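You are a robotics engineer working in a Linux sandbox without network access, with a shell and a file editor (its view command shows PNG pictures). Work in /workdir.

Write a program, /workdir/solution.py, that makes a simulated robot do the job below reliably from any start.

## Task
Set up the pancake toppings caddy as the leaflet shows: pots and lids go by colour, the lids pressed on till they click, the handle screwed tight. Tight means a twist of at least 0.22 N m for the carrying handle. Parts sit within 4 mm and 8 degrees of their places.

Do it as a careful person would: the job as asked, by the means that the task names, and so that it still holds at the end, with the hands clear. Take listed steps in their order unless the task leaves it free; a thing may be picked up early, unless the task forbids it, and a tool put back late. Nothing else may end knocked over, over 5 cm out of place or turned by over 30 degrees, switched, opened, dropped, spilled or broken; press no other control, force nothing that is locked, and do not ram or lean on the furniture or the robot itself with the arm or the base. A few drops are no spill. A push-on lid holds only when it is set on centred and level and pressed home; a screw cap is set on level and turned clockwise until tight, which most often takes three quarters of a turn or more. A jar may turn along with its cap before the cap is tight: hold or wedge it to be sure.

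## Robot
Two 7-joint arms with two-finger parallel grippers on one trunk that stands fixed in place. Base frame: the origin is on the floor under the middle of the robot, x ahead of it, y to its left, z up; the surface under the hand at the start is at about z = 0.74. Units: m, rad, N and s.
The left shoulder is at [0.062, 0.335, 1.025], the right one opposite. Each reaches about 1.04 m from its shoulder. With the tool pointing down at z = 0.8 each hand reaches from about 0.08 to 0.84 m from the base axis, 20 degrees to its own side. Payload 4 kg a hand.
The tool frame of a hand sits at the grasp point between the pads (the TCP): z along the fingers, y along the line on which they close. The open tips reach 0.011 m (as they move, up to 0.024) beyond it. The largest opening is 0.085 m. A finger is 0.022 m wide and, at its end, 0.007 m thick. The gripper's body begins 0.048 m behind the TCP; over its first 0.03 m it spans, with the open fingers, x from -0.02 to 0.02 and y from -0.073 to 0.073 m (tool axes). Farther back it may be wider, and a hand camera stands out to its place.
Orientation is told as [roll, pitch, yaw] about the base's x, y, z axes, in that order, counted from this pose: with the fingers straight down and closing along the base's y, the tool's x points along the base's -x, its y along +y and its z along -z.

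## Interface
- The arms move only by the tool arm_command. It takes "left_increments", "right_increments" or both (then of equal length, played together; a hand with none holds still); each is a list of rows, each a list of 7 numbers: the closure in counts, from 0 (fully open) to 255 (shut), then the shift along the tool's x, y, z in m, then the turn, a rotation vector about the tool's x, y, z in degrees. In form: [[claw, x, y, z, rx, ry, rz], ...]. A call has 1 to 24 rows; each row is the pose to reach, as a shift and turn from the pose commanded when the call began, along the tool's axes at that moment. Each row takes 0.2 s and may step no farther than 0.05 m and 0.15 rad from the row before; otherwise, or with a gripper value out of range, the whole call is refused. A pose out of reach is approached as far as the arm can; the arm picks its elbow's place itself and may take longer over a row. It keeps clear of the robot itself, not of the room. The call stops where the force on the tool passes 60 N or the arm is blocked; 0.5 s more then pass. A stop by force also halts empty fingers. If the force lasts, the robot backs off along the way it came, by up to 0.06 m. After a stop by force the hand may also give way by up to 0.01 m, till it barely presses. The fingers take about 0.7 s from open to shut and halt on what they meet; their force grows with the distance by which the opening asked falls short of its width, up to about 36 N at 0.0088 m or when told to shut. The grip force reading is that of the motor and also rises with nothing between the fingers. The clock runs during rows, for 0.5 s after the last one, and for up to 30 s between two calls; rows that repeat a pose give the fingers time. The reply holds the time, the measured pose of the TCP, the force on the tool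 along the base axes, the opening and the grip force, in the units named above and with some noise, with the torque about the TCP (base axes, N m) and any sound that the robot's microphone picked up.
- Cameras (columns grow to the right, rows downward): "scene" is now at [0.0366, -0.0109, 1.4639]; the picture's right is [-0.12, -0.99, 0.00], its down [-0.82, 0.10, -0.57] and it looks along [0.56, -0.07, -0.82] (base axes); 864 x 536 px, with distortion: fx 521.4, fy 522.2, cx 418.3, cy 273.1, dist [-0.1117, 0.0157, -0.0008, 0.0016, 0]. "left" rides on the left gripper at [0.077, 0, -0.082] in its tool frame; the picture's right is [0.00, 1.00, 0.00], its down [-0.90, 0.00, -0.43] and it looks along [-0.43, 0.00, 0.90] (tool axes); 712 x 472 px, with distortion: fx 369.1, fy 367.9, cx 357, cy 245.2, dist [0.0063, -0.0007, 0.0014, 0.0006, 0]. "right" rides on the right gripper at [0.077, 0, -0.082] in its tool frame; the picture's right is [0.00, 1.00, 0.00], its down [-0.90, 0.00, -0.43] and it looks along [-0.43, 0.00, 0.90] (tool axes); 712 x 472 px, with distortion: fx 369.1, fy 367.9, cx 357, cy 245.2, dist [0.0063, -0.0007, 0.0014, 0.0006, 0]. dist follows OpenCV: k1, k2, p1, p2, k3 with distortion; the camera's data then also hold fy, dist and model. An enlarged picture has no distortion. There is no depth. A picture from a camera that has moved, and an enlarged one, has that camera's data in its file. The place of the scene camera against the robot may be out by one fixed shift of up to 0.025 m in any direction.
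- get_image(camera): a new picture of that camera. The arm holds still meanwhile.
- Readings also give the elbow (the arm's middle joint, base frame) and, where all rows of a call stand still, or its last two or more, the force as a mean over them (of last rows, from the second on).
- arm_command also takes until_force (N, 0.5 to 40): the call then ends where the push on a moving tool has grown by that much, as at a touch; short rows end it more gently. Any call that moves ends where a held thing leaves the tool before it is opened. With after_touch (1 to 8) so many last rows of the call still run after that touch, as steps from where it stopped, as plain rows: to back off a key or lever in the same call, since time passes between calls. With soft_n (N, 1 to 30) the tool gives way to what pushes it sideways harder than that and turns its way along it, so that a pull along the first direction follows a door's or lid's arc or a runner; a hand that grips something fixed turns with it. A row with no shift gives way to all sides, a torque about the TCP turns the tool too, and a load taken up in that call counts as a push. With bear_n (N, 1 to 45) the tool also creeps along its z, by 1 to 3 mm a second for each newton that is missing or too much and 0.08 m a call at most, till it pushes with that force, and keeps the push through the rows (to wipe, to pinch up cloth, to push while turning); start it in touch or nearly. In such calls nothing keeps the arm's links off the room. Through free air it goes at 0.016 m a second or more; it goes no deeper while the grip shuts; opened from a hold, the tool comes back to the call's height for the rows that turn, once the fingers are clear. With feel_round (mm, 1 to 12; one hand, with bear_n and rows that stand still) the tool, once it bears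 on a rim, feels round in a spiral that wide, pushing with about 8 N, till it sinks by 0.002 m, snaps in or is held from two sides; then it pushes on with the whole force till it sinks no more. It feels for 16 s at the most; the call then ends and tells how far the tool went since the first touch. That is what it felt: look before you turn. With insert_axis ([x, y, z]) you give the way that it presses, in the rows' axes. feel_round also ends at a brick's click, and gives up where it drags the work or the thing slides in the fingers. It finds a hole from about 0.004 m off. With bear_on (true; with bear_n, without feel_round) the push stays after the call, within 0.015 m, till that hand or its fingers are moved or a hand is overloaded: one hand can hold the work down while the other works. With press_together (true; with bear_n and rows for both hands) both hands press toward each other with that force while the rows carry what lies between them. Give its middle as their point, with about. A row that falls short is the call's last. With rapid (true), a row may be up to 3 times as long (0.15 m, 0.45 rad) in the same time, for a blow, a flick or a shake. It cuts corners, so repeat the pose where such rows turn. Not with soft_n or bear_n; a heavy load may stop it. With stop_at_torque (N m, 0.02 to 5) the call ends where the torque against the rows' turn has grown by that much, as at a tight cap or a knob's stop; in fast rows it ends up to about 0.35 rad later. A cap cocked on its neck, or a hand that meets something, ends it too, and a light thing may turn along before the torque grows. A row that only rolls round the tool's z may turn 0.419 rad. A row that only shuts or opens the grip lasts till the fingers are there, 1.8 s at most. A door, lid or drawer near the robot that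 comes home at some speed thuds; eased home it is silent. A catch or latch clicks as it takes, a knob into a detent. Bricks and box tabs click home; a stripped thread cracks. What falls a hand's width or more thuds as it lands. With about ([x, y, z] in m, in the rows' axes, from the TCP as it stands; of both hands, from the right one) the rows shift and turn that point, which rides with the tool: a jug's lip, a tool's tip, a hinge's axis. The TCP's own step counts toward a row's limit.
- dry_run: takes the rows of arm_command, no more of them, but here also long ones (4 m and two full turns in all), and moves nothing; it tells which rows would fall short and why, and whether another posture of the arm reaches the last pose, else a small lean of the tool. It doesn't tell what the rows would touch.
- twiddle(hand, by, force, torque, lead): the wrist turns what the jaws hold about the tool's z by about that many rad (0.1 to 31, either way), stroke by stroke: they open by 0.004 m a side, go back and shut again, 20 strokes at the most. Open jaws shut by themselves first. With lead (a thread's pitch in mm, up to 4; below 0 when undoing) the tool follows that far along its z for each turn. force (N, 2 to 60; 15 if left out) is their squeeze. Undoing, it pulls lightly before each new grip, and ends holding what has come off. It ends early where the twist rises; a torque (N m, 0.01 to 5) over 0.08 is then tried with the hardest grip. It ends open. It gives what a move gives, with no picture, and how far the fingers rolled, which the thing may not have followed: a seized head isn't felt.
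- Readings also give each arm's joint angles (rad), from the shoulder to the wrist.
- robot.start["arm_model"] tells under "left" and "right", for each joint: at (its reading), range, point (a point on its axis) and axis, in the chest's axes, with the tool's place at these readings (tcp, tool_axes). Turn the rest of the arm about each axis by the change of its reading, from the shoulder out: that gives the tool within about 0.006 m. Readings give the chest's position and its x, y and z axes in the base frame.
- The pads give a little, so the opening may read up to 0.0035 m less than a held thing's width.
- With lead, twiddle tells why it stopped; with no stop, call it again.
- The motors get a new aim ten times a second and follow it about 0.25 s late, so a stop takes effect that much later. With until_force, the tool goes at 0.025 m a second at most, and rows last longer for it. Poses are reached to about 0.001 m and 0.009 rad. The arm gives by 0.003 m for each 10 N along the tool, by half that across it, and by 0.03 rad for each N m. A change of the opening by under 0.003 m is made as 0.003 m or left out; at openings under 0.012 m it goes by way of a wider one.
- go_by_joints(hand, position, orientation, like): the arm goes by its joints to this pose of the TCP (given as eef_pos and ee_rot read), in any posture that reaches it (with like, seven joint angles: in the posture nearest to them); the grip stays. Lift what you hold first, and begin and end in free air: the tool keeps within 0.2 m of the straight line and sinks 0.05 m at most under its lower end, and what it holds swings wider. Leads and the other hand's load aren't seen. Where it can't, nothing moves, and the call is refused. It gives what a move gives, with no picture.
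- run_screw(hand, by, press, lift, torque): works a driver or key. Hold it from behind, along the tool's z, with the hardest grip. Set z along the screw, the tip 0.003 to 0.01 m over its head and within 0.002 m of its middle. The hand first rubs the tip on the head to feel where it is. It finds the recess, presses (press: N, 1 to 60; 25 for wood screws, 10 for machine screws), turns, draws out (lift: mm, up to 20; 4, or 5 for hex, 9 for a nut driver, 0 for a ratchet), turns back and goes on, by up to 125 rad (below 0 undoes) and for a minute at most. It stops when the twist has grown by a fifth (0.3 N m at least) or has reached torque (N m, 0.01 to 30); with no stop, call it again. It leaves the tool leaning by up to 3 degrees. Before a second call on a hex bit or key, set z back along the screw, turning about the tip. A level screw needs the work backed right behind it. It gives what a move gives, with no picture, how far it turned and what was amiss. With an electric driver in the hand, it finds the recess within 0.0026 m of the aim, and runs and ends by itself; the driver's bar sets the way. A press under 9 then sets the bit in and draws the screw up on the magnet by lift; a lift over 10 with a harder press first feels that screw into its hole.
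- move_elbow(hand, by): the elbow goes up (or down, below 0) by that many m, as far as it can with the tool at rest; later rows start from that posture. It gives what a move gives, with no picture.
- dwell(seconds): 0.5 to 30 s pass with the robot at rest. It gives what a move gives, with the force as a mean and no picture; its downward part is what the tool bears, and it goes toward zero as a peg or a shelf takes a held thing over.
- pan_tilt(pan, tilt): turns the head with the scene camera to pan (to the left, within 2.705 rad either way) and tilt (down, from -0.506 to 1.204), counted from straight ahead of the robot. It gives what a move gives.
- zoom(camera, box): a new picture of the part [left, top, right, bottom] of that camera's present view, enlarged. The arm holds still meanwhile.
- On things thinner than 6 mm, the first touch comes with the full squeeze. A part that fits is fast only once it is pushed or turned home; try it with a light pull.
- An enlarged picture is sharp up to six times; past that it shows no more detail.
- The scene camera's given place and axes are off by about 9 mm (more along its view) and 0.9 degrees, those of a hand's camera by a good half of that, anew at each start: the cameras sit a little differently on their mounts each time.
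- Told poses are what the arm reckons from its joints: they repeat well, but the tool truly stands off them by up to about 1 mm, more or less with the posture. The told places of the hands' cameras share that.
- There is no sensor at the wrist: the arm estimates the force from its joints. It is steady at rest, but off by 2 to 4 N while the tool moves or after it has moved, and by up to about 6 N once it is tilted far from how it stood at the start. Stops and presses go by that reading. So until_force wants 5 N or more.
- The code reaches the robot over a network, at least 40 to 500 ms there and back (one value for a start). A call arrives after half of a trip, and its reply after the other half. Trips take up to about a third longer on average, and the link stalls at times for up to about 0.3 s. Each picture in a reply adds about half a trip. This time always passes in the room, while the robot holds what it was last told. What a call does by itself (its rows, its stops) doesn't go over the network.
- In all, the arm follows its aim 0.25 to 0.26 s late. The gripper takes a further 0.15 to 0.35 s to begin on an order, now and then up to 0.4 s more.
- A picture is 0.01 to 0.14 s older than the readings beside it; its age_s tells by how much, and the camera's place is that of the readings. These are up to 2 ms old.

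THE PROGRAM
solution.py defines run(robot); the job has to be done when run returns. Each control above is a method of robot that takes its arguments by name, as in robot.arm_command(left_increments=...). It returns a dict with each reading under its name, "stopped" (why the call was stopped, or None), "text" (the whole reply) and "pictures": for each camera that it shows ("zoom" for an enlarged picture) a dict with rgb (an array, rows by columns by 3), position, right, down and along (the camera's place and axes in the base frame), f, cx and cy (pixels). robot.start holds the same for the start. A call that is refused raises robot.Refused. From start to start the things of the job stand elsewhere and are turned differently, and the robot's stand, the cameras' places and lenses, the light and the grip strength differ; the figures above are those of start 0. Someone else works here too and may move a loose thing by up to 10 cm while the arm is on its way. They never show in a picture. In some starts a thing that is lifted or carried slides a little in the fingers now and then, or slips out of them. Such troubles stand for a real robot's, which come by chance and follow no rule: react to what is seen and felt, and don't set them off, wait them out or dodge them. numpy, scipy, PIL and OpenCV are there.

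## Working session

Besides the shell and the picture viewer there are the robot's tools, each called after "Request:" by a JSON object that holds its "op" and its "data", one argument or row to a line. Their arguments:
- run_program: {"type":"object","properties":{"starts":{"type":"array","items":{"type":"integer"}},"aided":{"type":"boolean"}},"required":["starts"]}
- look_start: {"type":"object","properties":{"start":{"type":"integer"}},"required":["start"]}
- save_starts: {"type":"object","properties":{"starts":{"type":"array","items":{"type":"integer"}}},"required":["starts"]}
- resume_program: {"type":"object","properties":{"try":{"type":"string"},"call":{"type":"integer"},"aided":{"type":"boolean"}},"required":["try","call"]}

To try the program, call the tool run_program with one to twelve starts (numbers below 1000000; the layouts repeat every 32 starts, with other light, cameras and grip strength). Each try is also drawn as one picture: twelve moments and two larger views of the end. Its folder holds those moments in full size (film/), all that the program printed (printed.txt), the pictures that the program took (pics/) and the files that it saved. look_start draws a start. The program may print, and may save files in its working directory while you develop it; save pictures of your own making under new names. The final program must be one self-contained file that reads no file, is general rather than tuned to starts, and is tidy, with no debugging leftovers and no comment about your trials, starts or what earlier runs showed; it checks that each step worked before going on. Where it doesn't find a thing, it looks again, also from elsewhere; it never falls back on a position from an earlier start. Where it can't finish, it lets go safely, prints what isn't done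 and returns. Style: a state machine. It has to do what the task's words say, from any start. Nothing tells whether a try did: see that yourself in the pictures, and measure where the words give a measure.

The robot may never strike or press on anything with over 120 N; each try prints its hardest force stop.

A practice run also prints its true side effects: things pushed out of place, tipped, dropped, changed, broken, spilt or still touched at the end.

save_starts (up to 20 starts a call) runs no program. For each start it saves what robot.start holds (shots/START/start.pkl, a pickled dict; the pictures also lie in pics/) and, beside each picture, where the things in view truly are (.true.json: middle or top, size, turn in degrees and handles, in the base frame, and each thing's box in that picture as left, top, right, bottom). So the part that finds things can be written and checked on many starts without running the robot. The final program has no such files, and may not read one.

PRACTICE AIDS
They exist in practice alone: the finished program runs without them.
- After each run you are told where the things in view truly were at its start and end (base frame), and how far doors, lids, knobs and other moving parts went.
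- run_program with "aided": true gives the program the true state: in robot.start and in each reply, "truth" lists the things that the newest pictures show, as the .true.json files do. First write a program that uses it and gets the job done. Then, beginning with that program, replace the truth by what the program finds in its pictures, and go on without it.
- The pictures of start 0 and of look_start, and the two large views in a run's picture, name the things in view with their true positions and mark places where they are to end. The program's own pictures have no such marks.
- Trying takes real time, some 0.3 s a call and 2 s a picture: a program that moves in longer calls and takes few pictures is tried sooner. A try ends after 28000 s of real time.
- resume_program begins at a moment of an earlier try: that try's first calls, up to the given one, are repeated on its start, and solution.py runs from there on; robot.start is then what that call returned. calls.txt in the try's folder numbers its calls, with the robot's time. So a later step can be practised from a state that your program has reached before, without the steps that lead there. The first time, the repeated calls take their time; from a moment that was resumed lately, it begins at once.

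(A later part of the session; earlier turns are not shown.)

Request:
{"op": "run_program", "data": {
  "starts": [730394,480739,914181,593350,904872,825545,494666,480171,538892,902989,622321,205524]
}}

```text
start 730394: the program ran to its end; ended at 1065 s after 591 calls; force stops 0; side effects: none; picture: runs/045_start730394/film.png
truly, at the start (base frame, m): marble cooler middle [0.567, 0.02, 0.783], turned 98.0 degrees; ice pack middle [0.735, 0.13, 0.748], turned 0.0 degrees; ice pack middle [0.731, -0.025, 0.748], turned 3.0 degrees; sour cream pot middle [0.884, -0.28, 0.766], turned 89.0 degrees; apple sauce pot middle [0.64, -0.19, 0.766], turned 156.0 degrees; chives pot middle [0.729, -0.145, 0.766], turned -166.0 degrees; cranberry pot middle [0.736, -0.29, 0.766], turned -119.0 degrees; caddy deck middle [0.491, 0.379, 0.754], turned -16.0 degrees; topping spoon middle [0.721, 0.446, 0.809], turned -99.0 degrees; topping spoon middle [0.713, 0.397, 0.809], turned -99.0 degrees; topping spoon middle [0.705, 0.348, 0.809], turned -99.0 degrees; topping spoon middle [0.698, 0.298, 0.809], turned -99.0 degrees; blue pot lid middle [0.77, -0.418, 0.752], turned 115.0 degrees; yellow pot lid middle [0.558, -0.289, 0.752], turned -144.0 degrees; green pot lid middle [0.677, -0.388, 0.752], turned -100.0 degrees; red pot lid middle [0.548, -0.182, 0.752], turned -77.0 degrees
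truly, at the end (base frame, m): marble cooler middle [0.567, 0.02, 0.783], turned 98.0 degrees; ice pack middle [0.56, 0.069, 0.762], turned 98.0 degrees; sour cream pot middle [0.598, 0.074, 0.797], turned 37.0 degrees; apple sauce pot middle [0.612, -0.025, 0.797], turned 109.0 degrees; chives pot middle [0.522, 0.064, 0.797], turned -79.0 degrees; cranberry pot middle [0.534, -0.036, 0.797], turned -66.0 degrees; caddy deck middle [0.566, 0.019, 0.799], turned -82.0 degrees; topping spoon middle [0.618, -0.07, 0.815], turned -83.0 degrees; topping spoon middle [0.54, -0.08, 0.815], turned -82.0 degrees; topping spoon middle [0.515, 0.108, 0.815], turned -82.0 degrees; topping spoon middle [0.592, 0.118, 0.815], turned -82.0 degrees; blue pot lid middle [0.598, 0.074, 0.828], turned 163.0 degrees; yellow pot lid middle [0.612, -0.025, 0.828], turned -135.0 degrees; green pot lid middle [0.522, 0.064, 0.828], turned -82.0 degrees; red pot lid middle [0.534, -0.036, 0.828], turned -50.0 degrees; carrying handle middle [0.567, 0.02, 0.846], turned 25.0 degrees
The caddy is set up.

start 480739: the program ran to its end; ended at 1353 s after 610 calls; force stops 0; side effects: none; picture: runs/045_start480739/film.png
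truly, at the start (base frame, m): marble cooler middle [0.582, -0.031, 0.783], turned -102.0 degrees; ice pack middle [0.735, 0.087, 0.748], turned 0.0 degrees; ice pack middle [0.735, -0.08, 0.748], turned 0.0 degrees; sour cream pot middle [0.708, -0.293, 0.766], turned 16.0 degrees; apple sauce pot middle [0.54, -0.21, 0.766], turned -98.0 degrees; chives pot middle [0.701, -0.216, 0.766], turned -88.0 degrees; cranberry pot middle [0.619, -0.304, 0.766], turned -74.0 degrees; caddy deck middle [0.466, 0.266, 0.754], turned 18.0 degrees; topping spoon middle [0.745, 0.436, 0.809], turned -87.0 degrees; topping spoon middle [0.747, 0.386, 0.809], turned -87.0 degrees; topping spoon middle [0.75, 0.336, 0.809], turned -87.0 degrees; topping spoon middle [0.752, 0.286, 0.809], turned -87.0 degrees; blue pot lid middle [0.892, -0.339, 0.752], turned -65.0 degrees; yellow pot lid middle [0.528, -0.299, 0.752], turned -50.0 degrees; green pot lid middle [0.694, -0.45, 0.752], turned -75.0 degrees; red pot lid middle [0.331, -0.202, 0.752], turned -127.0 degrees
truly, at the end (base frame, m): marble cooler middle [0.582, -0.031, 0.783], turned -102.0 degrees; ice pack middle [0.573, -0.079, 0.762], turned -102.0 degrees; sour cream pot middle [0.533, -0.072, 0.797], turned 40.0 degrees; apple sauce pot middle [0.556, 0.026, 0.797], turned -33.0 degrees; chives pot middle [0.61, -0.086, 0.797], turned -48.0 degrees; cranberry pot middle [0.631, 0.01, 0.797], turned -47.0 degrees; caddy deck middle [0.582, -0.03, 0.799], turned 78.0 degrees; topping spoon middle [0.641, 0.054, 0.815], turned 78.0 degrees; topping spoon middle [0.564, 0.071, 0.815], turned 77.0 degrees; topping spoon middle [0.524, -0.115, 0.815], turned 78.0 degrees; topping spoon middle [0.6, -0.132, 0.815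], turned 78.0 degrees; blue pot lid middle [0.533, -0.072, 0.828], turned -95.0 degrees; yellow pot lid middle [0.556, 0.026, 0.828], turned 6.0 degrees; green pot lid middle [0.61, -0.086, 0.828], turned -82.0 degrees; red pot lid middle [0.631, 0.01, 0.828], turned -88.0 degrees; carrying handle middle [0.582, -0.031, 0.846], turned 144.0 degrees
The caddy is set up.

start 914181: the program ran to its end; ended at 945 s after 526 calls; force stops 0; side effects: none; picture: runs/045_start914181/film.png
truly, at the start (base frame, m): marble cooler middle [0.53, -0.108, 0.783], turned 4.0 degrees; ice pack middle [0.735, 0.03, 0.748], turned 0.0 degrees; ice pack middle [0.719, -0.151, 0.748], turned 177.0 degrees; sour cream pot middle [0.801, -0.377, 0.766], turned 112.0 degrees; apple sauce pot middle [0.613, -0.259, 0.766], turned -85.0 degrees; chives pot middle [0.694, -0.307, 0.766], turned -78.0 degrees; cranberry pot middle [0.615, -0.367, 0.766], turned -88.0 degrees; caddy deck middle [0.408, 0.212, 0.754], turned -139.0 degrees; topping spoon middle [0.696, 0.373, 0.809], turned -83.0 degrees; topping spoon middle [0.703, 0.323, 0.809], turned -83.0 degrees; topping spoon middle [0.709, 0.273, 0.809], turned -83.0 degrees; topping spoon middle [0.715, 0.224, 0.809], turned -83.0 degrees; blue pot lid middle [0.76, -0.528, 0.752], turned 174.0 degrees; yellow pot lid middle [0.534, -0.342, 0.752], turned -100.0 degrees; green pot lid middle [0.621, -0.463, 0.752], turned 119.0 degrees; red pot lid middle [0.526, -0.256, 0.752], turned -91.0 degrees
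truly, at the end (base frame, m): marble cooler middle [0.53, -0.108, 0.783], turned 4.0 degrees; ice pack middle [0.481, -0.111, 0.762], turned 4.0 degrees; sour cream pot middle [0.582, -0.145, 0.797], turned 75.0 degrees; apple sauce pot middle [0.482, -0.151, 0.797], turned -77.0 degrees; chives pot middle [0.577, -0.066, 0.797], turned -44.0 degrees; cranberry pot middle [0.477, -0.072, 0.797], turned -119.0 degrees; caddy deck middle [0.53, -0.109, 0.799], turned -176.0 degrees; topping spoon middle [0.433, -0.076, 0.815], turned -176.0 degrees; topping spoon middle [0.437, -0.153, 0.815], turned -177.0 degrees; topping spoon middle [0.622, -0.064, 0.815], turned -176.0 degrees; topping spoon middle [0.627, -0.142, 0.815], turned -176.0 degrees; blue pot lid middle [0.582, -0.145, 0.828], turned -164.0 degrees; yellow pot lid middle [0.482, -0.151, 0.828], turned -78.0 degrees; green pot lid middle [0.577, -0.066, 0.828], turned 176.0 degrees; red pot lid middle [0.477, -0.072, 0.828], turned -115.0 degrees; carrying handle middle [0.53, -0.108, 0.846], turned -169.0 degrees
The caddy is set up.

start 593350: the program ran to its end; ended at 1366 s after 623 calls; force stops 0; side effects: none; picture: runs/045_start593350/film.png
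truly, at the start (base frame, m): marble cooler middle [0.552, -0.034, 0.783], turned 9.0 degrees; ice pack middle [0.725, 0.096, 0.748], turned 0.0 degrees; ice pack middle [0.735, -0.08, 0.748], turned 0.0 degrees; sour cream pot middle [0.743, -0.289, 0.766], turned 86.0 degrees; apple sauce pot middle [0.635, -0.22, 0.766], turned -92.0 degrees; chives pot middle [0.724, -0.202, 0.766], turned -80.0 degrees; cranberry pot middle [0.627, -0.293, 0.766], turned -89.0 degrees; caddy deck middle [0.487, 0.25, 0.754], turned 108.0 degrees; topping spoon middle [0.731, 0.428, 0.809], turned -90.0 degrees; topping spoon middle [0.732, 0.378, 0.809], turned -90.0 degrees; topping spoon middle [0.732, 0.328, 0.809], turned -90.0 degrees; topping spoon middle [0.732, 0.278, 0.809], turned -90.0 degrees; blue pot lid middle [0.766, -0.464, 0.752], turned 91.0 degrees; yellow pot lid middle [0.439, -0.291, 0.752], turned -17.0 degrees; green pot lid middle [0.552, -0.435, 0.752], turned -59.0 degrees; red pot lid middle [0.552, -0.196, 0.752], turned -115.0 degrees
truly, at the end (base frame, m): marble cooler middle [0.552, -0.034, 0.783], turned 9.0 degrees; sour cream pot middle [0.496, -0.003, 0.797], turned 59.0 degrees; apple sauce pot middle [0.595, 0.013, 0.797], turned -71.0 degrees; chives pot middle [0.51, -0.079, 0.797], turned -63.0 degrees; cranberry pot middle [0.608, -0.064, 0.797], turned -119.0 degrees; caddy deck middle [0.552, -0.033, 0.799], turned 9.0 degrees; topping spoon middle [0.639, 0.02, 0.815], turned 9.0 degrees; topping spoon middle [0.452, -0.009, 0.815], turned 10.0 degrees; topping spoon middle [0.464, -0.087, 0.815], turned 10.0 degrees; topping spoon middle [0.652, -0.057, 0.815], turned 9.0 degrees; blue pot lid middle [0.496, -0.003,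 0.828], turned 137.0 degrees; yellow pot lid middle [0.595, 0.013, 0.828], turned 19.0 degrees; green pot lid middle [0.51, -0.079, 0.828], turned -32.0 degrees; red pot lid middle [0.608, -0.064, 0.828], turned -101.0 degrees; carrying handle middle [0.552, -0.034, 0.846], turned 139.0 degrees; end cap middle [0.505, 0.495, 0.748], turned -90.0 degrees
spoon: it faces the wrong way
spoon: it faces the wrong way
The caddy is set up.

start 904872: the program ran to its end; ended at 1601 s after 859 calls; force stops 0; side effects: none; picture: runs/045_start904872/film.png
truly, at the start (base frame, m): marble cooler middle [0.554, 0.0, 0.783], turned -176.0 degrees; ice pack middle [0.749, 0.07, 0.748], turned 5.0 degrees; ice pack middle [0.721, -0.082, 0.748], turned 2.0 degrees; sour cream pot middle [0.753, -0.286, 0.766], turned 10.0 degrees; apple sauce pot middle [0.597, -0.19, 0.766], turned -121.0 degrees; chives pot middle [0.701, -0.198, 0.766], turned -83.0 degrees; cranberry pot middle [0.677, -0.284, 0.766], turned -101.0 degrees; caddy deck middle [0.444, 0.3, 0.754], turned 132.0 degrees; topping spoon middle [0.66, 0.398, 0.809], turned -83.0 degrees; topping spoon middle [0.666, 0.348, 0.809], turned -83.0 degrees; topping spoon middle [0.672, 0.299, 0.809], turned -83.0 degrees; topping spoon middle [0.677, 0.249, 0.809], turned -83.0 degrees; blue pot lid middle [0.729, -0.392, 0.752], turned -57.0 degrees; yellow pot lid middle [0.382, -0.317, 0.752], turned -127.0 degrees; green pot lid middle [0.513, -0.332, 0.752], turned -107.0 degrees; red pot lid middle [0.372, -0.135, 0.752], turned 168.0 degrees
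truly, at the end (base frame, m): marble cooler middle [0.555, 0.0, 0.783], turned -176.0 degrees; sour cream pot middle [0.608, -0.035, 0.797], turned -13.0 degrees; apple sauce pot middle [0.509, -0.042, 0.797], turned -144.0 degrees; chives pot middle [0.603, 0.042, 0.797], turned -58.0 degrees; cranberry pot middle [0.504, 0.036, 0.797], turned -138.0 degrees; caddy deck middle [0.556, 0.0, 0.799], turned -176.0 degrees; topping spoon middle [0.648, 0.045, 0.815], turned -176.0 degrees; topping spoon middle [0.458, 0.032, 0.815], turned -176.0 degrees; topping spoon middle [0.463, -0.046, 0.815], turned -177.0 degrees; topping spoon middle [0.653, -0.033, 0.815], turned -176.0 degrees; blue pot lid middle [0.608, -0.035, 0.828], turned -30.0 degrees; yellow pot lid middle [0.509, -0.042, 0.828], turned -96.0 degrees; green pot lid middle [0.603, 0.042, 0.828], turned -67.0 degrees; red pot lid middle [0.504, 0.036, 0.828], turned -177.0 degrees; carrying handle middle [0.555, 0.0, 0.846], turned -2.0 degrees; end cap middle [0.505, 0.495, 0.748], turned -90.0 degrees
handle: left arm: stopped in row 8 (left hand): the held thing left the tool; the commanded pose is now the measured one
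handle: it is no longer between the fingers
handle: it is no longer between the fingers
yellow pot: right arm: stopped in row 7 (right hand): the held thing left the tool; the commanded pose is now the measured one
yellow pot: right arm: stopped in row 4 (right hand): the held thing left the tool; the commanded pose is now the measured one
The caddy is set up.

start 825545: the program ran to its end; ended at 1468 s after 686 calls; force stops 0; side effects: none; picture: runs/045_start825545/film.png
truly, at the start (base frame, m): marble cooler middle [0.587, 0.028, 0.783], turned -96.0 degrees; ice pack middle [0.74, 0.183, 0.748], turned 0.0 degrees; ice pack middle [0.741, -0.014, 0.748], turned -2.0 degrees; sour cream pot middle [0.848, -0.233, 0.766], turned -37.0 degrees; apple sauce pot middle [0.626, -0.171, 0.766], turned -101.0 degrees; chives pot middle [0.703, -0.154, 0.766], turned -80.0 degrees; cranberry pot middle [0.683, -0.292, 0.766], turned 33.0 degrees; caddy deck middle [0.472, 0.365, 0.754], turned 26.0 degrees; topping spoon middle [0.667, 0.398, 0.809], turned -93.0 degrees; topping spoon middle [0.664, 0.348, 0.809], turned -93.0 degrees; topping spoon middle [0.661, 0.298, 0.809], turned -93.0 degrees; topping spoon middle [0.658, 0.248, 0.809], turned -93.0 degrees; blue pot lid middle [0.769, -0.395, 0.752], turned 90.0 degrees; yellow pot lid middle [0.43, -0.215, 0.752], turned -95.0 degrees; green pot lid middle [0.492, -0.344, 0.752], turned 36.0 degrees; red pot lid middle [0.535, -0.15, 0.752], turned -110.0 degrees
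truly, at the end (base frame, m): marble cooler middle [0.584, 0.03, 0.783], turned -95.0 degrees; ice pack middle [0.58, -0.019, 0.762], turned -95.0 degrees; sour cream pot middle [0.629, 0.077, 0.797], turned 117.0 degrees; apple sauce pot middle [0.619, -0.022, 0.797], turned -31.0 degrees; chives pot middle [0.549, 0.083, 0.797], turned -5.0 degrees; cranberry pot middle [0.541, -0.015, 0.797], turned 74.0 degrees; caddy deck middle [0.585, 0.031, 0.799], turned -95.0 degrees; topping spoon middle [0.615, -0.067, 0.815], turned -95.0 degrees; topping spoon middle [0.537, -0.06, 0.815], turned -95.0 degrees; topping spoon middle [0.555, 0.129, 0.815], turned -96.0 degrees; topping spoon middle [0.633, 0.122, 0.815], turned -95.0 degrees; blue pot lid middle [0.629, 0.077, 0.828], turned 127.0 degrees; yellow pot lid middle [0.619, -0.022, 0.828], turned -113.0 degrees; green pot lid middle [0.549, 0.083, 0.828], turned 103.0 degrees; red pot lid middle [0.541, -0.015, 0.828], turned -84.0 degrees; carrying handle middle [0.584, 0.03, 0.846], turned 87.0 degrees
deck: left arm: stopped in row 11 (left hand): the held thing left the tool; the commanded pose is now the measured one
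spoon: it faces the wrong way
The caddy is set up.

start 494666: the program ran to its end; ended at 1117 s after 579 calls; force stops 0; side effects: none; picture: runs/045_start494666/film.png
truly, at the start (base frame, m): marble cooler middle [0.537, 0.06, 0.783], turned 175.0 degrees; ice pack middle [0.718, 0.183, 0.748], turned 13.0 degrees; ice pack middle [0.744, 0.019, 0.748], turned 3.0 degrees; sour cream pot middle [0.746, -0.262, 0.766], turned 82.0 degrees; apple sauce pot middle [0.556, -0.118, 0.766], turned -99.0 degrees; chives pot middle [0.686, -0.097, 0.766], turned 110.0 degrees; cranberry pot middle [0.685, -0.182, 0.766], turned 162.0 degrees; caddy deck middle [0.425, 0.379, 0.754], turned 69.0 degrees; topping spoon middle [0.694, 0.531, 0.809], turned -79.0 degrees; topping spoon middle [0.704, 0.482, 0.809], turned -79.0 degrees; topping spoon middle [0.714, 0.433, 0.809], turned -79.0 degrees; topping spoon middle [0.723, 0.384, 0.809], turned -79.0 degrees; blue pot lid middle [0.793, -0.371, 0.752], turned 122.0 degrees; yellow pot lid middle [0.355, -0.152, 0.752], turned -127.0 degrees; green pot lid middle [0.562, -0.275, 0.752], turned 76.0 degrees; red pot lid middle [0.449, -0.138, 0.752], turned 165.0 degrees
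truly, at the end (base frame, m): marble cooler middle [0.537, 0.06, 0.783], turned 175.0 degrees; ice pack middle [0.587, 0.055, 0.762], turned -5.0 degrees; ice pack middle [0.487, 0.065, 0.762], turned -4.0 degrees; sour cream pot middle [0.491, 0.104, 0.797], turned 37.0 degrees; apple sauce pot middle [0.589, 0.094, 0.797], turned -76.0 degrees; chives pot middle [0.485, 0.025, 0.797], turned 134.0 degrees; cranberry pot middle [0.583, 0.018, 0.797], turned 121.0 degrees; caddy deck middle [0.537, 0.06, 0.799], turned -4.0 degrees; topping spoon middle [0.634, 0.092, 0.815], turned -4.0 degrees; topping spoon middle [0.445, 0.106, 0.815], turned -5.0 degrees; topping spoon middle [0.628, 0.014, 0.815], turned -4.0 degrees; topping spoon middle [0.439, 0.029, 0.815], turned -4.0 degrees; blue pot lid middle [0.491, 0.104, 0.828], turned 152.0 degrees; yellow pot lid middle [0.589, 0.094, 0.828], turned -85.0 degrees; green pot lid middle [0.485, 0.025, 0.828], turned 105.0 degrees; red pot lid middle [0.583, 0.018, 0.828], turned -175.0 degrees
The caddy is set up.

start 480171: the program ran to its end; ended at 1240 s after 583 calls; force stops 0; side effects: none; picture: runs/045_start480171/film.png
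truly, at the start (base frame, m): marble cooler middle [0.501, -0.019, 0.783], turned -162.0 degrees; ice pack middle [0.715, 0.073, 0.748], turned -12.0 degrees; ice pack middle [0.735, -0.08, 0.748], turned 0.0 degrees; sour cream pot middle [0.778, -0.3, 0.766], turned -118.0 degrees; apple sauce pot middle [0.592, -0.202, 0.766], turned 134.0 degrees; chives pot middle [0.721, -0.199, 0.766], turned -98.0 degrees; cranberry pot middle [0.599, -0.297, 0.766], turned -36.0 degrees; caddy deck middle [0.415, 0.259, 0.754], turned 97.0 degrees; topping spoon middle [0.666, 0.419, 0.809], turned -77.0 degrees; topping spoon middle [0.677, 0.37, 0.809], turned -77.0 degrees; topping spoon middle [0.689, 0.322, 0.809], turned -77.0 degrees; topping spoon middle [0.7, 0.273, 0.809], turned -77.0 degrees; blue pot lid middle [0.772, -0.402, 0.752], turned 135.0 degrees; yellow pot lid middle [0.395, -0.28, 0.752], turned -143.0 degrees; green pot lid middle [0.456, -0.455, 0.752], turned -110.0 degrees; red pot lid middle [0.491, -0.212, 0.752], turned 114.0 degrees
truly, at the end (base frame, m): marble cooler middle [0.501, -0.019, 0.783], turned -162.0 degrees; sour cream pot middle [0.443, 0.002, 0.797], turned -134.0 degrees; apple sauce pot middle [0.537, 0.034, 0.797], turned 151.0 degrees; chives pot middle [0.467, -0.071, 0.797], turned -63.0 degrees; cranberry pot middle [0.561, -0.041, 0.797], turned -43.0 degrees; caddy deck middle [0.501, -0.019, 0.799], turned 18.0 degrees; topping spoon middle [0.579, 0.048, 0.815], turned 18.0 degrees; topping spoon middle [0.603, -0.026, 0.815], turned 20.0 degrees; topping spoon middle [0.399, -0.013, 0.815], turned 18.0 degrees; topping spoon middle [0.424, -0.087, 0.815], turned 19.0 degrees; blue pot lid middle [0.443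, 0.002, 0.828], turned 179.0 degrees; yellow pot lid middle [0.537, 0.034, 0.828], turned -118.0 degrees; green pot lid middle [0.467, -0.071, 0.828], turned -54.0 degrees; red pot lid middle [0.561, -0.041, 0.828], turned 131.0 degrees; carrying handle middle [0.501, -0.019, 0.846], turned -164.0 degrees; end cap middle [0.505, 0.495, 0.748], turned -90.0 degrees
spoon: it faces the wrong way
The caddy is set up.

start 538892: the program ran to its end; ended at 1048 s after 575 calls; force stops 0; side effects: none; picture: runs/045_start538892/film.png
truly, at the start (base frame, m): marble cooler middle [0.467, 0.053, 0.783], turned 30.0 degrees; ice pack middle [0.72, 0.143, 0.748], turned 15.0 degrees; ice pack middle [0.704, -0.034, 0.748], turned -25.0 degrees; sour cream pot middle [0.789, -0.267, 0.766], turned 106.0 degrees; apple sauce pot middle [0.627, -0.194, 0.766], turned 128.0 degrees; chives pot middle [0.714, -0.154, 0.766], turned -98.0 degrees; cranberry pot middle [0.653, -0.336, 0.766], turned 49.0 degrees; caddy deck middle [0.478, 0.316, 0.754], turned 7.0 degrees; topping spoon middle [0.661, 0.495, 0.809], turned -85.0 degrees; topping spoon middle [0.666, 0.445, 0.809], turned -85.0 degrees; topping spoon middle [0.67, 0.395, 0.809], turned -85.0 degrees; topping spoon middle [0.675, 0.345, 0.809], turned -85.0 degrees; blue pot lid middle [0.658, -0.43, 0.752], turned -167.0 degrees; yellow pot lid middle [0.387, -0.148, 0.752], turned -127.0 degrees; green pot lid middle [0.522, -0.311, 0.752], turned 120.0 degrees; red pot lid middle [0.523, -0.154, 0.752], turned -79.0 degrees
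truly, at the end (base frame, m): marble cooler middle [0.468, 0.053, 0.783], turned 30.0 degrees; ice pack middle [0.425, 0.028, 0.762], turned 30.0 degrees; ice pack middle [0.511, 0.078, 0.762], turned 30.0 degrees; sour cream pot middle [0.404, 0.06, 0.797], turned 102.0 degrees; apple sauce pot middle [0.492, 0.11, 0.797], turned 161.0 degrees; chives pot middle [0.444, -0.006, 0.797], turned -72.0 degrees; cranberry pot middle [0.53, 0.043, 0.797], turned 62.0 degrees; caddy deck middle [0.467, 0.052, 0.799], turned 30.0 degrees; topping spoon middle [0.53, 0.133, 0.815], turned 30.0 degrees; topping spoon middle [0.569, 0.066, 0.815], turned 30.0 degrees; topping spoon middle [0.365, 0.038, 0.815], turned 30.0 degrees; topping spoon middle [0.404, -0.029, 0.815], turned 30.0 degrees; blue pot lid middle [0.404, 0.06, 0.828], turned -104.0 degrees; yellow pot lid middle [0.492, 0.11, 0.828], turned -112.0 degrees; green pot lid middle [0.444, -0.006, 0.828], turned 163.0 degrees; red pot lid middle [0.53, 0.043, 0.828], turned -59.0 degrees
spoon: it faces the wrong way
The caddy is set up.

start 902989: the program ran to its end; ended at 1329 s after 672 calls; force stops 0; side effects: none; picture: runs/045_start902989/film.png
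truly, at the start (base frame, m): marble cooler middle [0.511, 0.027, 0.783], turned 142.0 degrees; ice pack middle [0.725, 0.123, 0.748], turned 175.0 degrees; ice pack middle [0.703, -0.031, 0.748], turned -3.0 degrees; sour cream pot middle [0.692, -0.241, 0.766], turned -82.0 degrees; apple sauce pot middle [0.561, -0.165, 0.766], turned -83.0 degrees; chives pot middle [0.721, -0.154, 0.766], turned -89.0 degrees; cranberry pot middle [0.606, -0.246, 0.766], turned -58.0 degrees; caddy deck middle [0.451, 0.336, 0.754], turned -94.0 degrees; topping spoon middle [0.728, 0.455, 0.809], turned -88.0 degrees; topping spoon middle [0.729, 0.405, 0.809], turned -88.0 degrees; topping spoon middle [0.731, 0.355, 0.809], turned -88.0 degrees; topping spoon middle [0.732, 0.305, 0.809], turned -88.0 degrees; blue pot lid middle [0.833, -0.263, 0.752], turned 56.0 degrees; yellow pot lid middle [0.52, -0.245, 0.752], turned -90.0 degrees; green pot lid middle [0.627, -0.362, 0.752], turned -11.0 degrees; red pot lid middle [0.396, -0.2, 0.752], turned 10.0 degrees
truly, at the end (base frame, m): marble cooler middle [0.511, 0.027, 0.783], turned 142.0 degrees; sour cream pot middle [0.526, -0.035, 0.797], turned 1.0 degrees; apple sauce pot middle [0.448, 0.027, 0.797], turned -65.0 degrees; chives pot middle [0.574, 0.026, 0.797], turned -96.0 degrees; cranberry pot middle [0.495, 0.088, 0.797], turned 21.0 degrees; caddy deck middle [0.511, 0.027, 0.799], turned 142.0 degrees; topping spoon middle [0.46, 0.116, 0.815], turned 141.0 degrees; topping spoon middle [0.609, -0.001, 0.815], turned 142.0 degrees; topping spoon middle [0.412, 0.055, 0.815], turned 141.0 degrees; topping spoon middle [0.561, -0.063, 0.815], turned 141.0 degrees; blue pot lid middle [0.526, -0.035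, 0.828], turned 84.0 degrees; yellow pot lid middle [0.448, 0.027, 0.828], turned -64.0 degrees; green pot lid middle [0.574, 0.026, 0.828], turned 27.0 degrees; red pot lid middle [0.495, 0.088, 0.828], turned 34.0 degrees; carrying handle middle [0.511, 0.027, 0.846], turned -13.0 degrees; end cap middle [0.505, 0.545, 0.748], turned -90.0 degrees
yellow pot: right arm: stopped in row 4 (right hand): the held thing left the tool; the commanded pose is now the measured one
spoon: it faces the wrong way
spoon: it faces the wrong way
spoon: it faces the wrong way
The caddy is set up.

start 622321: the program ran to its end; ended at 1245 s after 647 calls; force stops 0; side effects: none; picture: runs/045_start622321/film.png
truly, at the start (base frame, m): marble cooler middle [0.469, 0.014, 0.783], turned -138.0 degrees; ice pack middle [0.705, 0.071, 0.748], turned 15.0 degrees; ice pack middle [0.735, -0.08, 0.748], turned 0.0 degrees; sour cream pot middle [0.749, -0.299, 0.766], turned 114.0 degrees; apple sauce pot middle [0.615, -0.205, 0.766], turned -113.0 degrees; chives pot middle [0.696, -0.196, 0.766], turned -91.0 degrees; cranberry pot middle [0.618, -0.324, 0.766], turned -55.0 degrees; caddy deck middle [0.539, 0.309, 0.754], turned 161.0 degrees; topping spoon middle [0.727, 0.414, 0.809], turned -89.0 degrees; topping spoon middle [0.728, 0.364, 0.809], turned -89.0 degrees; topping spoon middle [0.729, 0.314, 0.809], turned -89.0 degrees; topping spoon middle [0.73, 0.264, 0.809], turned -89.0 degrees; blue pot lid middle [0.867, -0.338, 0.752], turned -75.0 degrees; yellow pot lid middle [0.393, -0.201, 0.752], turned 89.0 degrees; green pot lid middle [0.558, -0.426, 0.752], turned 148.0 degrees; red pot lid middle [0.522, -0.253, 0.752],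 turned 165.0 degrees
truly, at the end (base frame, m): marble cooler middle [0.469, 0.014, 0.783], turned -138.0 degrees; ice pack middle [0.432, -0.018, 0.762], turned -138.0 degrees; sour cream pot middle [0.406, 0.01, 0.797], turned 120.0 degrees; apple sauce pot middle [0.479, 0.077, 0.797], turned -83.0 degrees; chives pot middle [0.458, -0.049, 0.797], turned -59.0 degrees; cranberry pot middle [0.531, 0.019, 0.797], turned -48.0 degrees; caddy deck middle [0.469, 0.014, 0.799], turned 42.0 degrees; topping spoon middle [0.512, 0.108, 0.815], turned 42.0 degrees; topping spoon middle [0.565, 0.05, 0.815], turned 43.0 degrees; topping spoon middle [0.372, -0.02, 0.815], turned 42.0 degrees; topping spoon middle [0.425, -0.078, 0.815], turned 42.0 degrees; blue pot lid middle [0.406, 0.01, 0.828], turned -59.0 degrees; yellow pot lid middle [0.479, 0.077, 0.828], turned 91.0 degrees; green pot lid middle [0.458, -0.049, 0.828], turned -151.0 degrees; red pot lid middle [0.531, 0.019, 0.828], turned -167.0 degrees; carrying handle middle [0.469, 0.014, 0.846], turned -124.0 degrees
deck: it is no longer between the fingers
The caddy is set up.

start 205524: the program ran to its end; ended at 1571 s after 754 calls; force stops 0; side effects: none; picture: runs/045_start205524/film.png
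truly, at the start (base frame, m): marble cooler middle [0.56, -0.051, 0.783], turned -174.0 degrees; ice pack middle [0.73, 0.073, 0.748], turned 1.0 degrees; ice pack middle [0.728, -0.074, 0.748], turned -2.0 degrees; sour cream pot middle [0.851, -0.3, 0.766], turned -174.0 degrees; apple sauce pot middle [0.607, -0.19, 0.766], turned -91.0 degrees; chives pot middle [0.721, -0.248, 0.766], turned 166.0 degrees; cranberry pot middle [0.61, -0.293, 0.766], turned -78.0 degrees; caddy deck middle [0.503, 0.3, 0.754], turned -176.0 degrees; topping spoon middle [0.69, 0.432, 0.809], turned -90.0 degrees; topping spoon middle [0.69, 0.382, 0.809], turned -90.0 degrees; topping spoon middle [0.691, 0.332, 0.809], turned -90.0 degrees; topping spoon middle [0.691, 0.282, 0.809], turned -90.0 degrees; blue pot lid middle [0.751, -0.372, 0.752], turned 67.0 degrees; yellow pot lid middle [0.504, -0.289, 0.752], turned -85.0 degrees; green pot lid middle [0.65, -0.42, 0.752], turned 152.0 degrees; red pot lid middle [0.472, -0.205, 0.752], turned -95.0 degrees
truly, at the end (base frame, m): marble cooler middle [0.56, -0.051, 0.783], turned -174.0 degrees; ice pack middle [0.611, -0.045, 0.762], turned 6.0 degrees; ice pack middle [0.512, -0.056, 0.762], turned -174.0 degrees; sour cream pot middle [0.614, -0.085, 0.797], turned -40.0 degrees; apple sauce pot middle [0.515, -0.096, 0.797], turned -90.0 degrees; chives pot middle [0.605, -0.008, 0.797], turned -166.0 degrees; cranberry pot middle [0.506, -0.017, 0.797], turned -106.0 degrees; caddy deck middle [0.56, -0.051, 0.799], turned -174.0 degrees; topping spoon middle [0.461, -0.023, 0.815], turned -174.0 degrees; topping spoon middle [0.47, -0.1, 0.815], turned -174.0 degrees; topping spoon middle [0.65, -0.002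, 0.815], turned -174.0 degrees; topping spoon middle [0.659, -0.08, 0.815], turned -174.0 degrees; blue pot lid middle [0.614, -0.085, 0.828], turned 99.0 degrees; yellow pot lid middle [0.515, -0.096, 0.828], turned -72.0 degrees; green pot lid middle [0.605, -0.008, 0.828], turned -160.0 degrees; red pot lid middle [0.506, -0.017, 0.828], turned -128.0 degrees
ice pack: left arm: stopped in row 4 (left hand): the held thing left the tool; the commanded pose is now the measured one
ice pack: left arm: stopped in row 5 (left hand): the held thing left the tool; the commanded pose is now the measured one
spoon: left arm: stopped in row 14 (left hand): the held thing left the tool; the commanded pose is now the measured one
spoon: left arm: stopped in row 12 (left hand): the held thing left the tool; the commanded pose is now the measured one
spoon: the fingers touched something on the way down
The caddy is set up.
```

```bash
cd /workdir; md5sum solution.py runs/045_start205524/solution.py; python3 - <<'E'
import numpy as np, cv2, glob
# cooler, deck, pots (blue, yellow, green, red), spoons, visible ice packs: mm and degrees, from the end truth
D={730394:((567,20,98),(566,19,-82),[(598,74),(612,-25),(522,64),(534,-36)],[(618,-70,-83),(540,-80,-82),(515,108,-82),(592,118,-82)],[(560,69,98)]),
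480739:((582,-31,-102),(582,-30,78),[(533,-72),(556,26),(610,-86),(631,10)],[(641,54,78),(564,71,77),(524,-115,78),(600,-132,78)],[(573,-79,-102)]),
914181:((530,-108,4),(530,-109,-176),[(582,-145),(482,-151),(577,-66),(477,-72)],[(433,-76,-176),(437,-153,-177),(622,-64,-176),(627,-142,-176)],[(481,-111,4)]),
593350:((552,-34,9),(552,-33,9),[(496,-3),(595,13),(510,-79),(608,-64)],[(639,20,9),(452,-9,10),(464,-87,10),(652,-57,9)],[]),
904872:((555,0,-176),(556,0,-176),[(608,-35),(509,-42),(603,42),(504,36)],[(648,45,-176),(458,32,-176),(463,-46,-177),(653,-33,-176)],[]),
825545:((584,30,-95),(585,31,-95),[(629,77),(619,-22),(549,83),(541,-15)],[(615,-67,-95),(537,-60,-95),(555,129,-96),(633,122,-95)],[(580,-19,-95)]),
494666:((537,60,175),(537,60,-4),[(491,104),(589,94),(485,25),(583,18)],[(634,92,-4),(445,106,-5),(628,14,-4),(439,29,-4)],[(587,55,-5),(487,65,-4)]),
480171:((501,-19,-162),(501,-19,18),[(443,2),(537,34),(467,-71),(561,-41)],[(579,48,18),(603,-26,20),(399,-13,18),(424,-87,19)],[]),
538892:((468,53,30),(467,52,30),[(404,60),(492,110),(444,-6),(530,43)],[(530,133,30),(569,66,30),(365,38,30),(404,-29,30)],[(425,28,30),(511,78,30)]),
902989:((511,27,142),(511,27,142),[(526,-35),(448,27),(574,26),(495,88)],[(460,116,141),(609,-1,142),(412,55,141),(561,-63,141)],[]),
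622321:((469,14,-138),(469,14,42),[(406,10),(479,77),(458,-49),(531,19)],[(512,108,42),(565,50,43),(372,-20,42),(425,-78,42)],[(432,-18,-138)]),
205524:((560,-51,-174),(560,-51,-174),[(614,-85),(515,-96),(605,-8),(506,-17)],[(461,-23,-174),(470,-100,-174),(650,-2,-174),(659,-80,-174)],[(611,-45,6),(512,-56,-174)])}
def loc(f,p):
    a=np.radians(f[2]); d=np.subtract(p[:2],f[:2]); return np.array([d@[np.cos(a),np.sin(a)],d@[-np.sin(a),np.cos(a)]])
w=lambda a,m:abs((a+m/2)%m-m/2)
tiles=[]
for s,(c,d,pots,sp,ice) in D.items():
    off=[np.hypot(*loc(c,d))]+[np.hypot(*(loc(d,p)-h)) for p,h in zip(pots,[(-50,39),(50,39),(-50,-39),(50,-39)])]+[np.hypot(*(abs(loc(d,p))-(95,39))) for p in sp]+[np.hypot(*(abs(loc(c,p))-(50,0))) for p in ice]
    ang=[w(d[2]-c[2],180)]+[w(p[2]-d[2],360) for p in sp]+[w(p[2]-c[2],180) for p in ice]
    print(s,'worst offset %.1f mm, worst angle %.0f deg'%(max(off),max(ang)))
    im=cv2.imread(sorted(glob.glob(f'runs/045_start{s}/pics/*_zoom.png'),key=lambda f:int(f.split('/')[-1].split('_')[0]))[-1])
    im=cv2.resize(im,(430,267),interpolation=cv2.INTER_AREA); cv2.putText(im,str(s),(4,18),0,0.6,(0,0,255),2); tiles.append(im)
cv2.imwrite('/tmp/final_ends.png',np.vstack([np.hstack(tiles[i:i+3]) for i in range(0,12,3)]))
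E
```

```text
48b1a18378349158a7ff64235a1a528c  solution.py
48b1a18378349158a7ff64235a1a528c  runs/045_start205524/solution.py
730394 worst offset 1.8 mm, worst angle 1 deg
480739 worst offset 2.0 mm, worst angle 1 deg
914181 worst offset 1.8 mm, worst angle 1 deg
593350 worst offset 1.3 mm, worst angle 1 deg
904872 worst offset 1.1 mm, worst angle 1 deg
825545 worst offset 1.9 mm, worst angle 1 deg
494666 worst offset 2.0 mm, worst angle 1 deg
480171 worst offset 2.0 mm, worst angle 2 deg
538892 worst offset 1.4 mm, worst angle 0 deg
902989 worst offset 1.2 mm, worst angle 1 deg
622321 worst offset 2.1 mm, worst angle 1 deg
205524 worst offset 1.7 mm, worst angle 0 deg
```

View /tmp/final_ends.png

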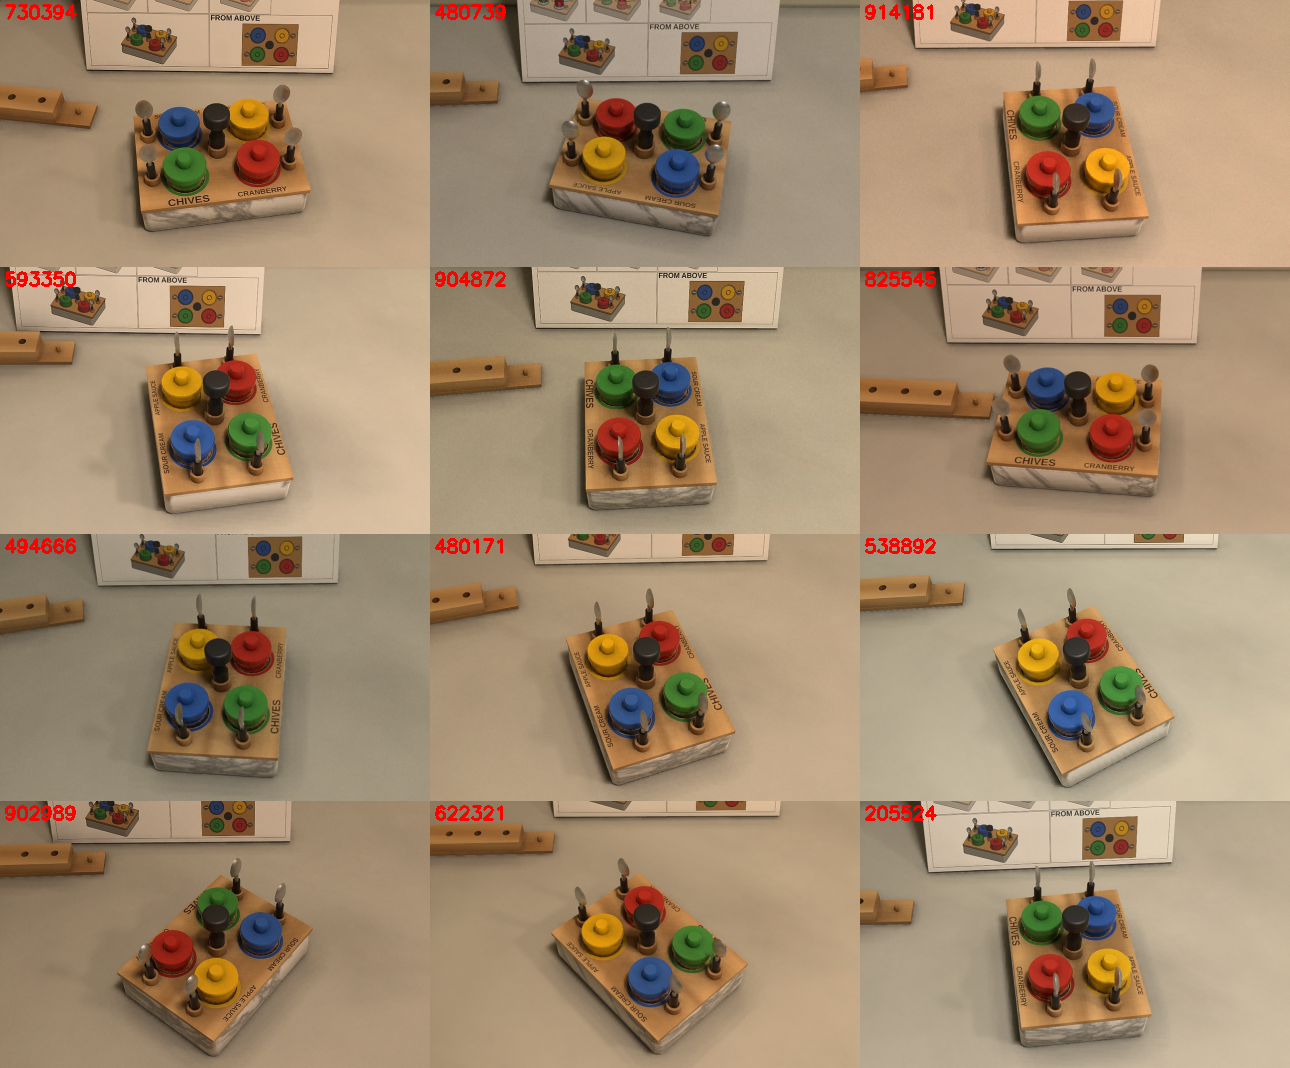

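```bash
cd /workdir && md5sum solution.py dev/solution_045.py && python3 -c "import ast;ast.parse(open('solution.py').read());print('parses')" && wc -l solution.py && grep -nE "open\(|pickle|\.load\(|imread|imwrite|truth|\.save\(" solution.py | head
```

```text
48b1a18378349158a7ff64235a1a528c  solution.py
48b1a18378349158a7ff64235a1a528c  dev/solution_045.py
parses
2230 solution.py
```

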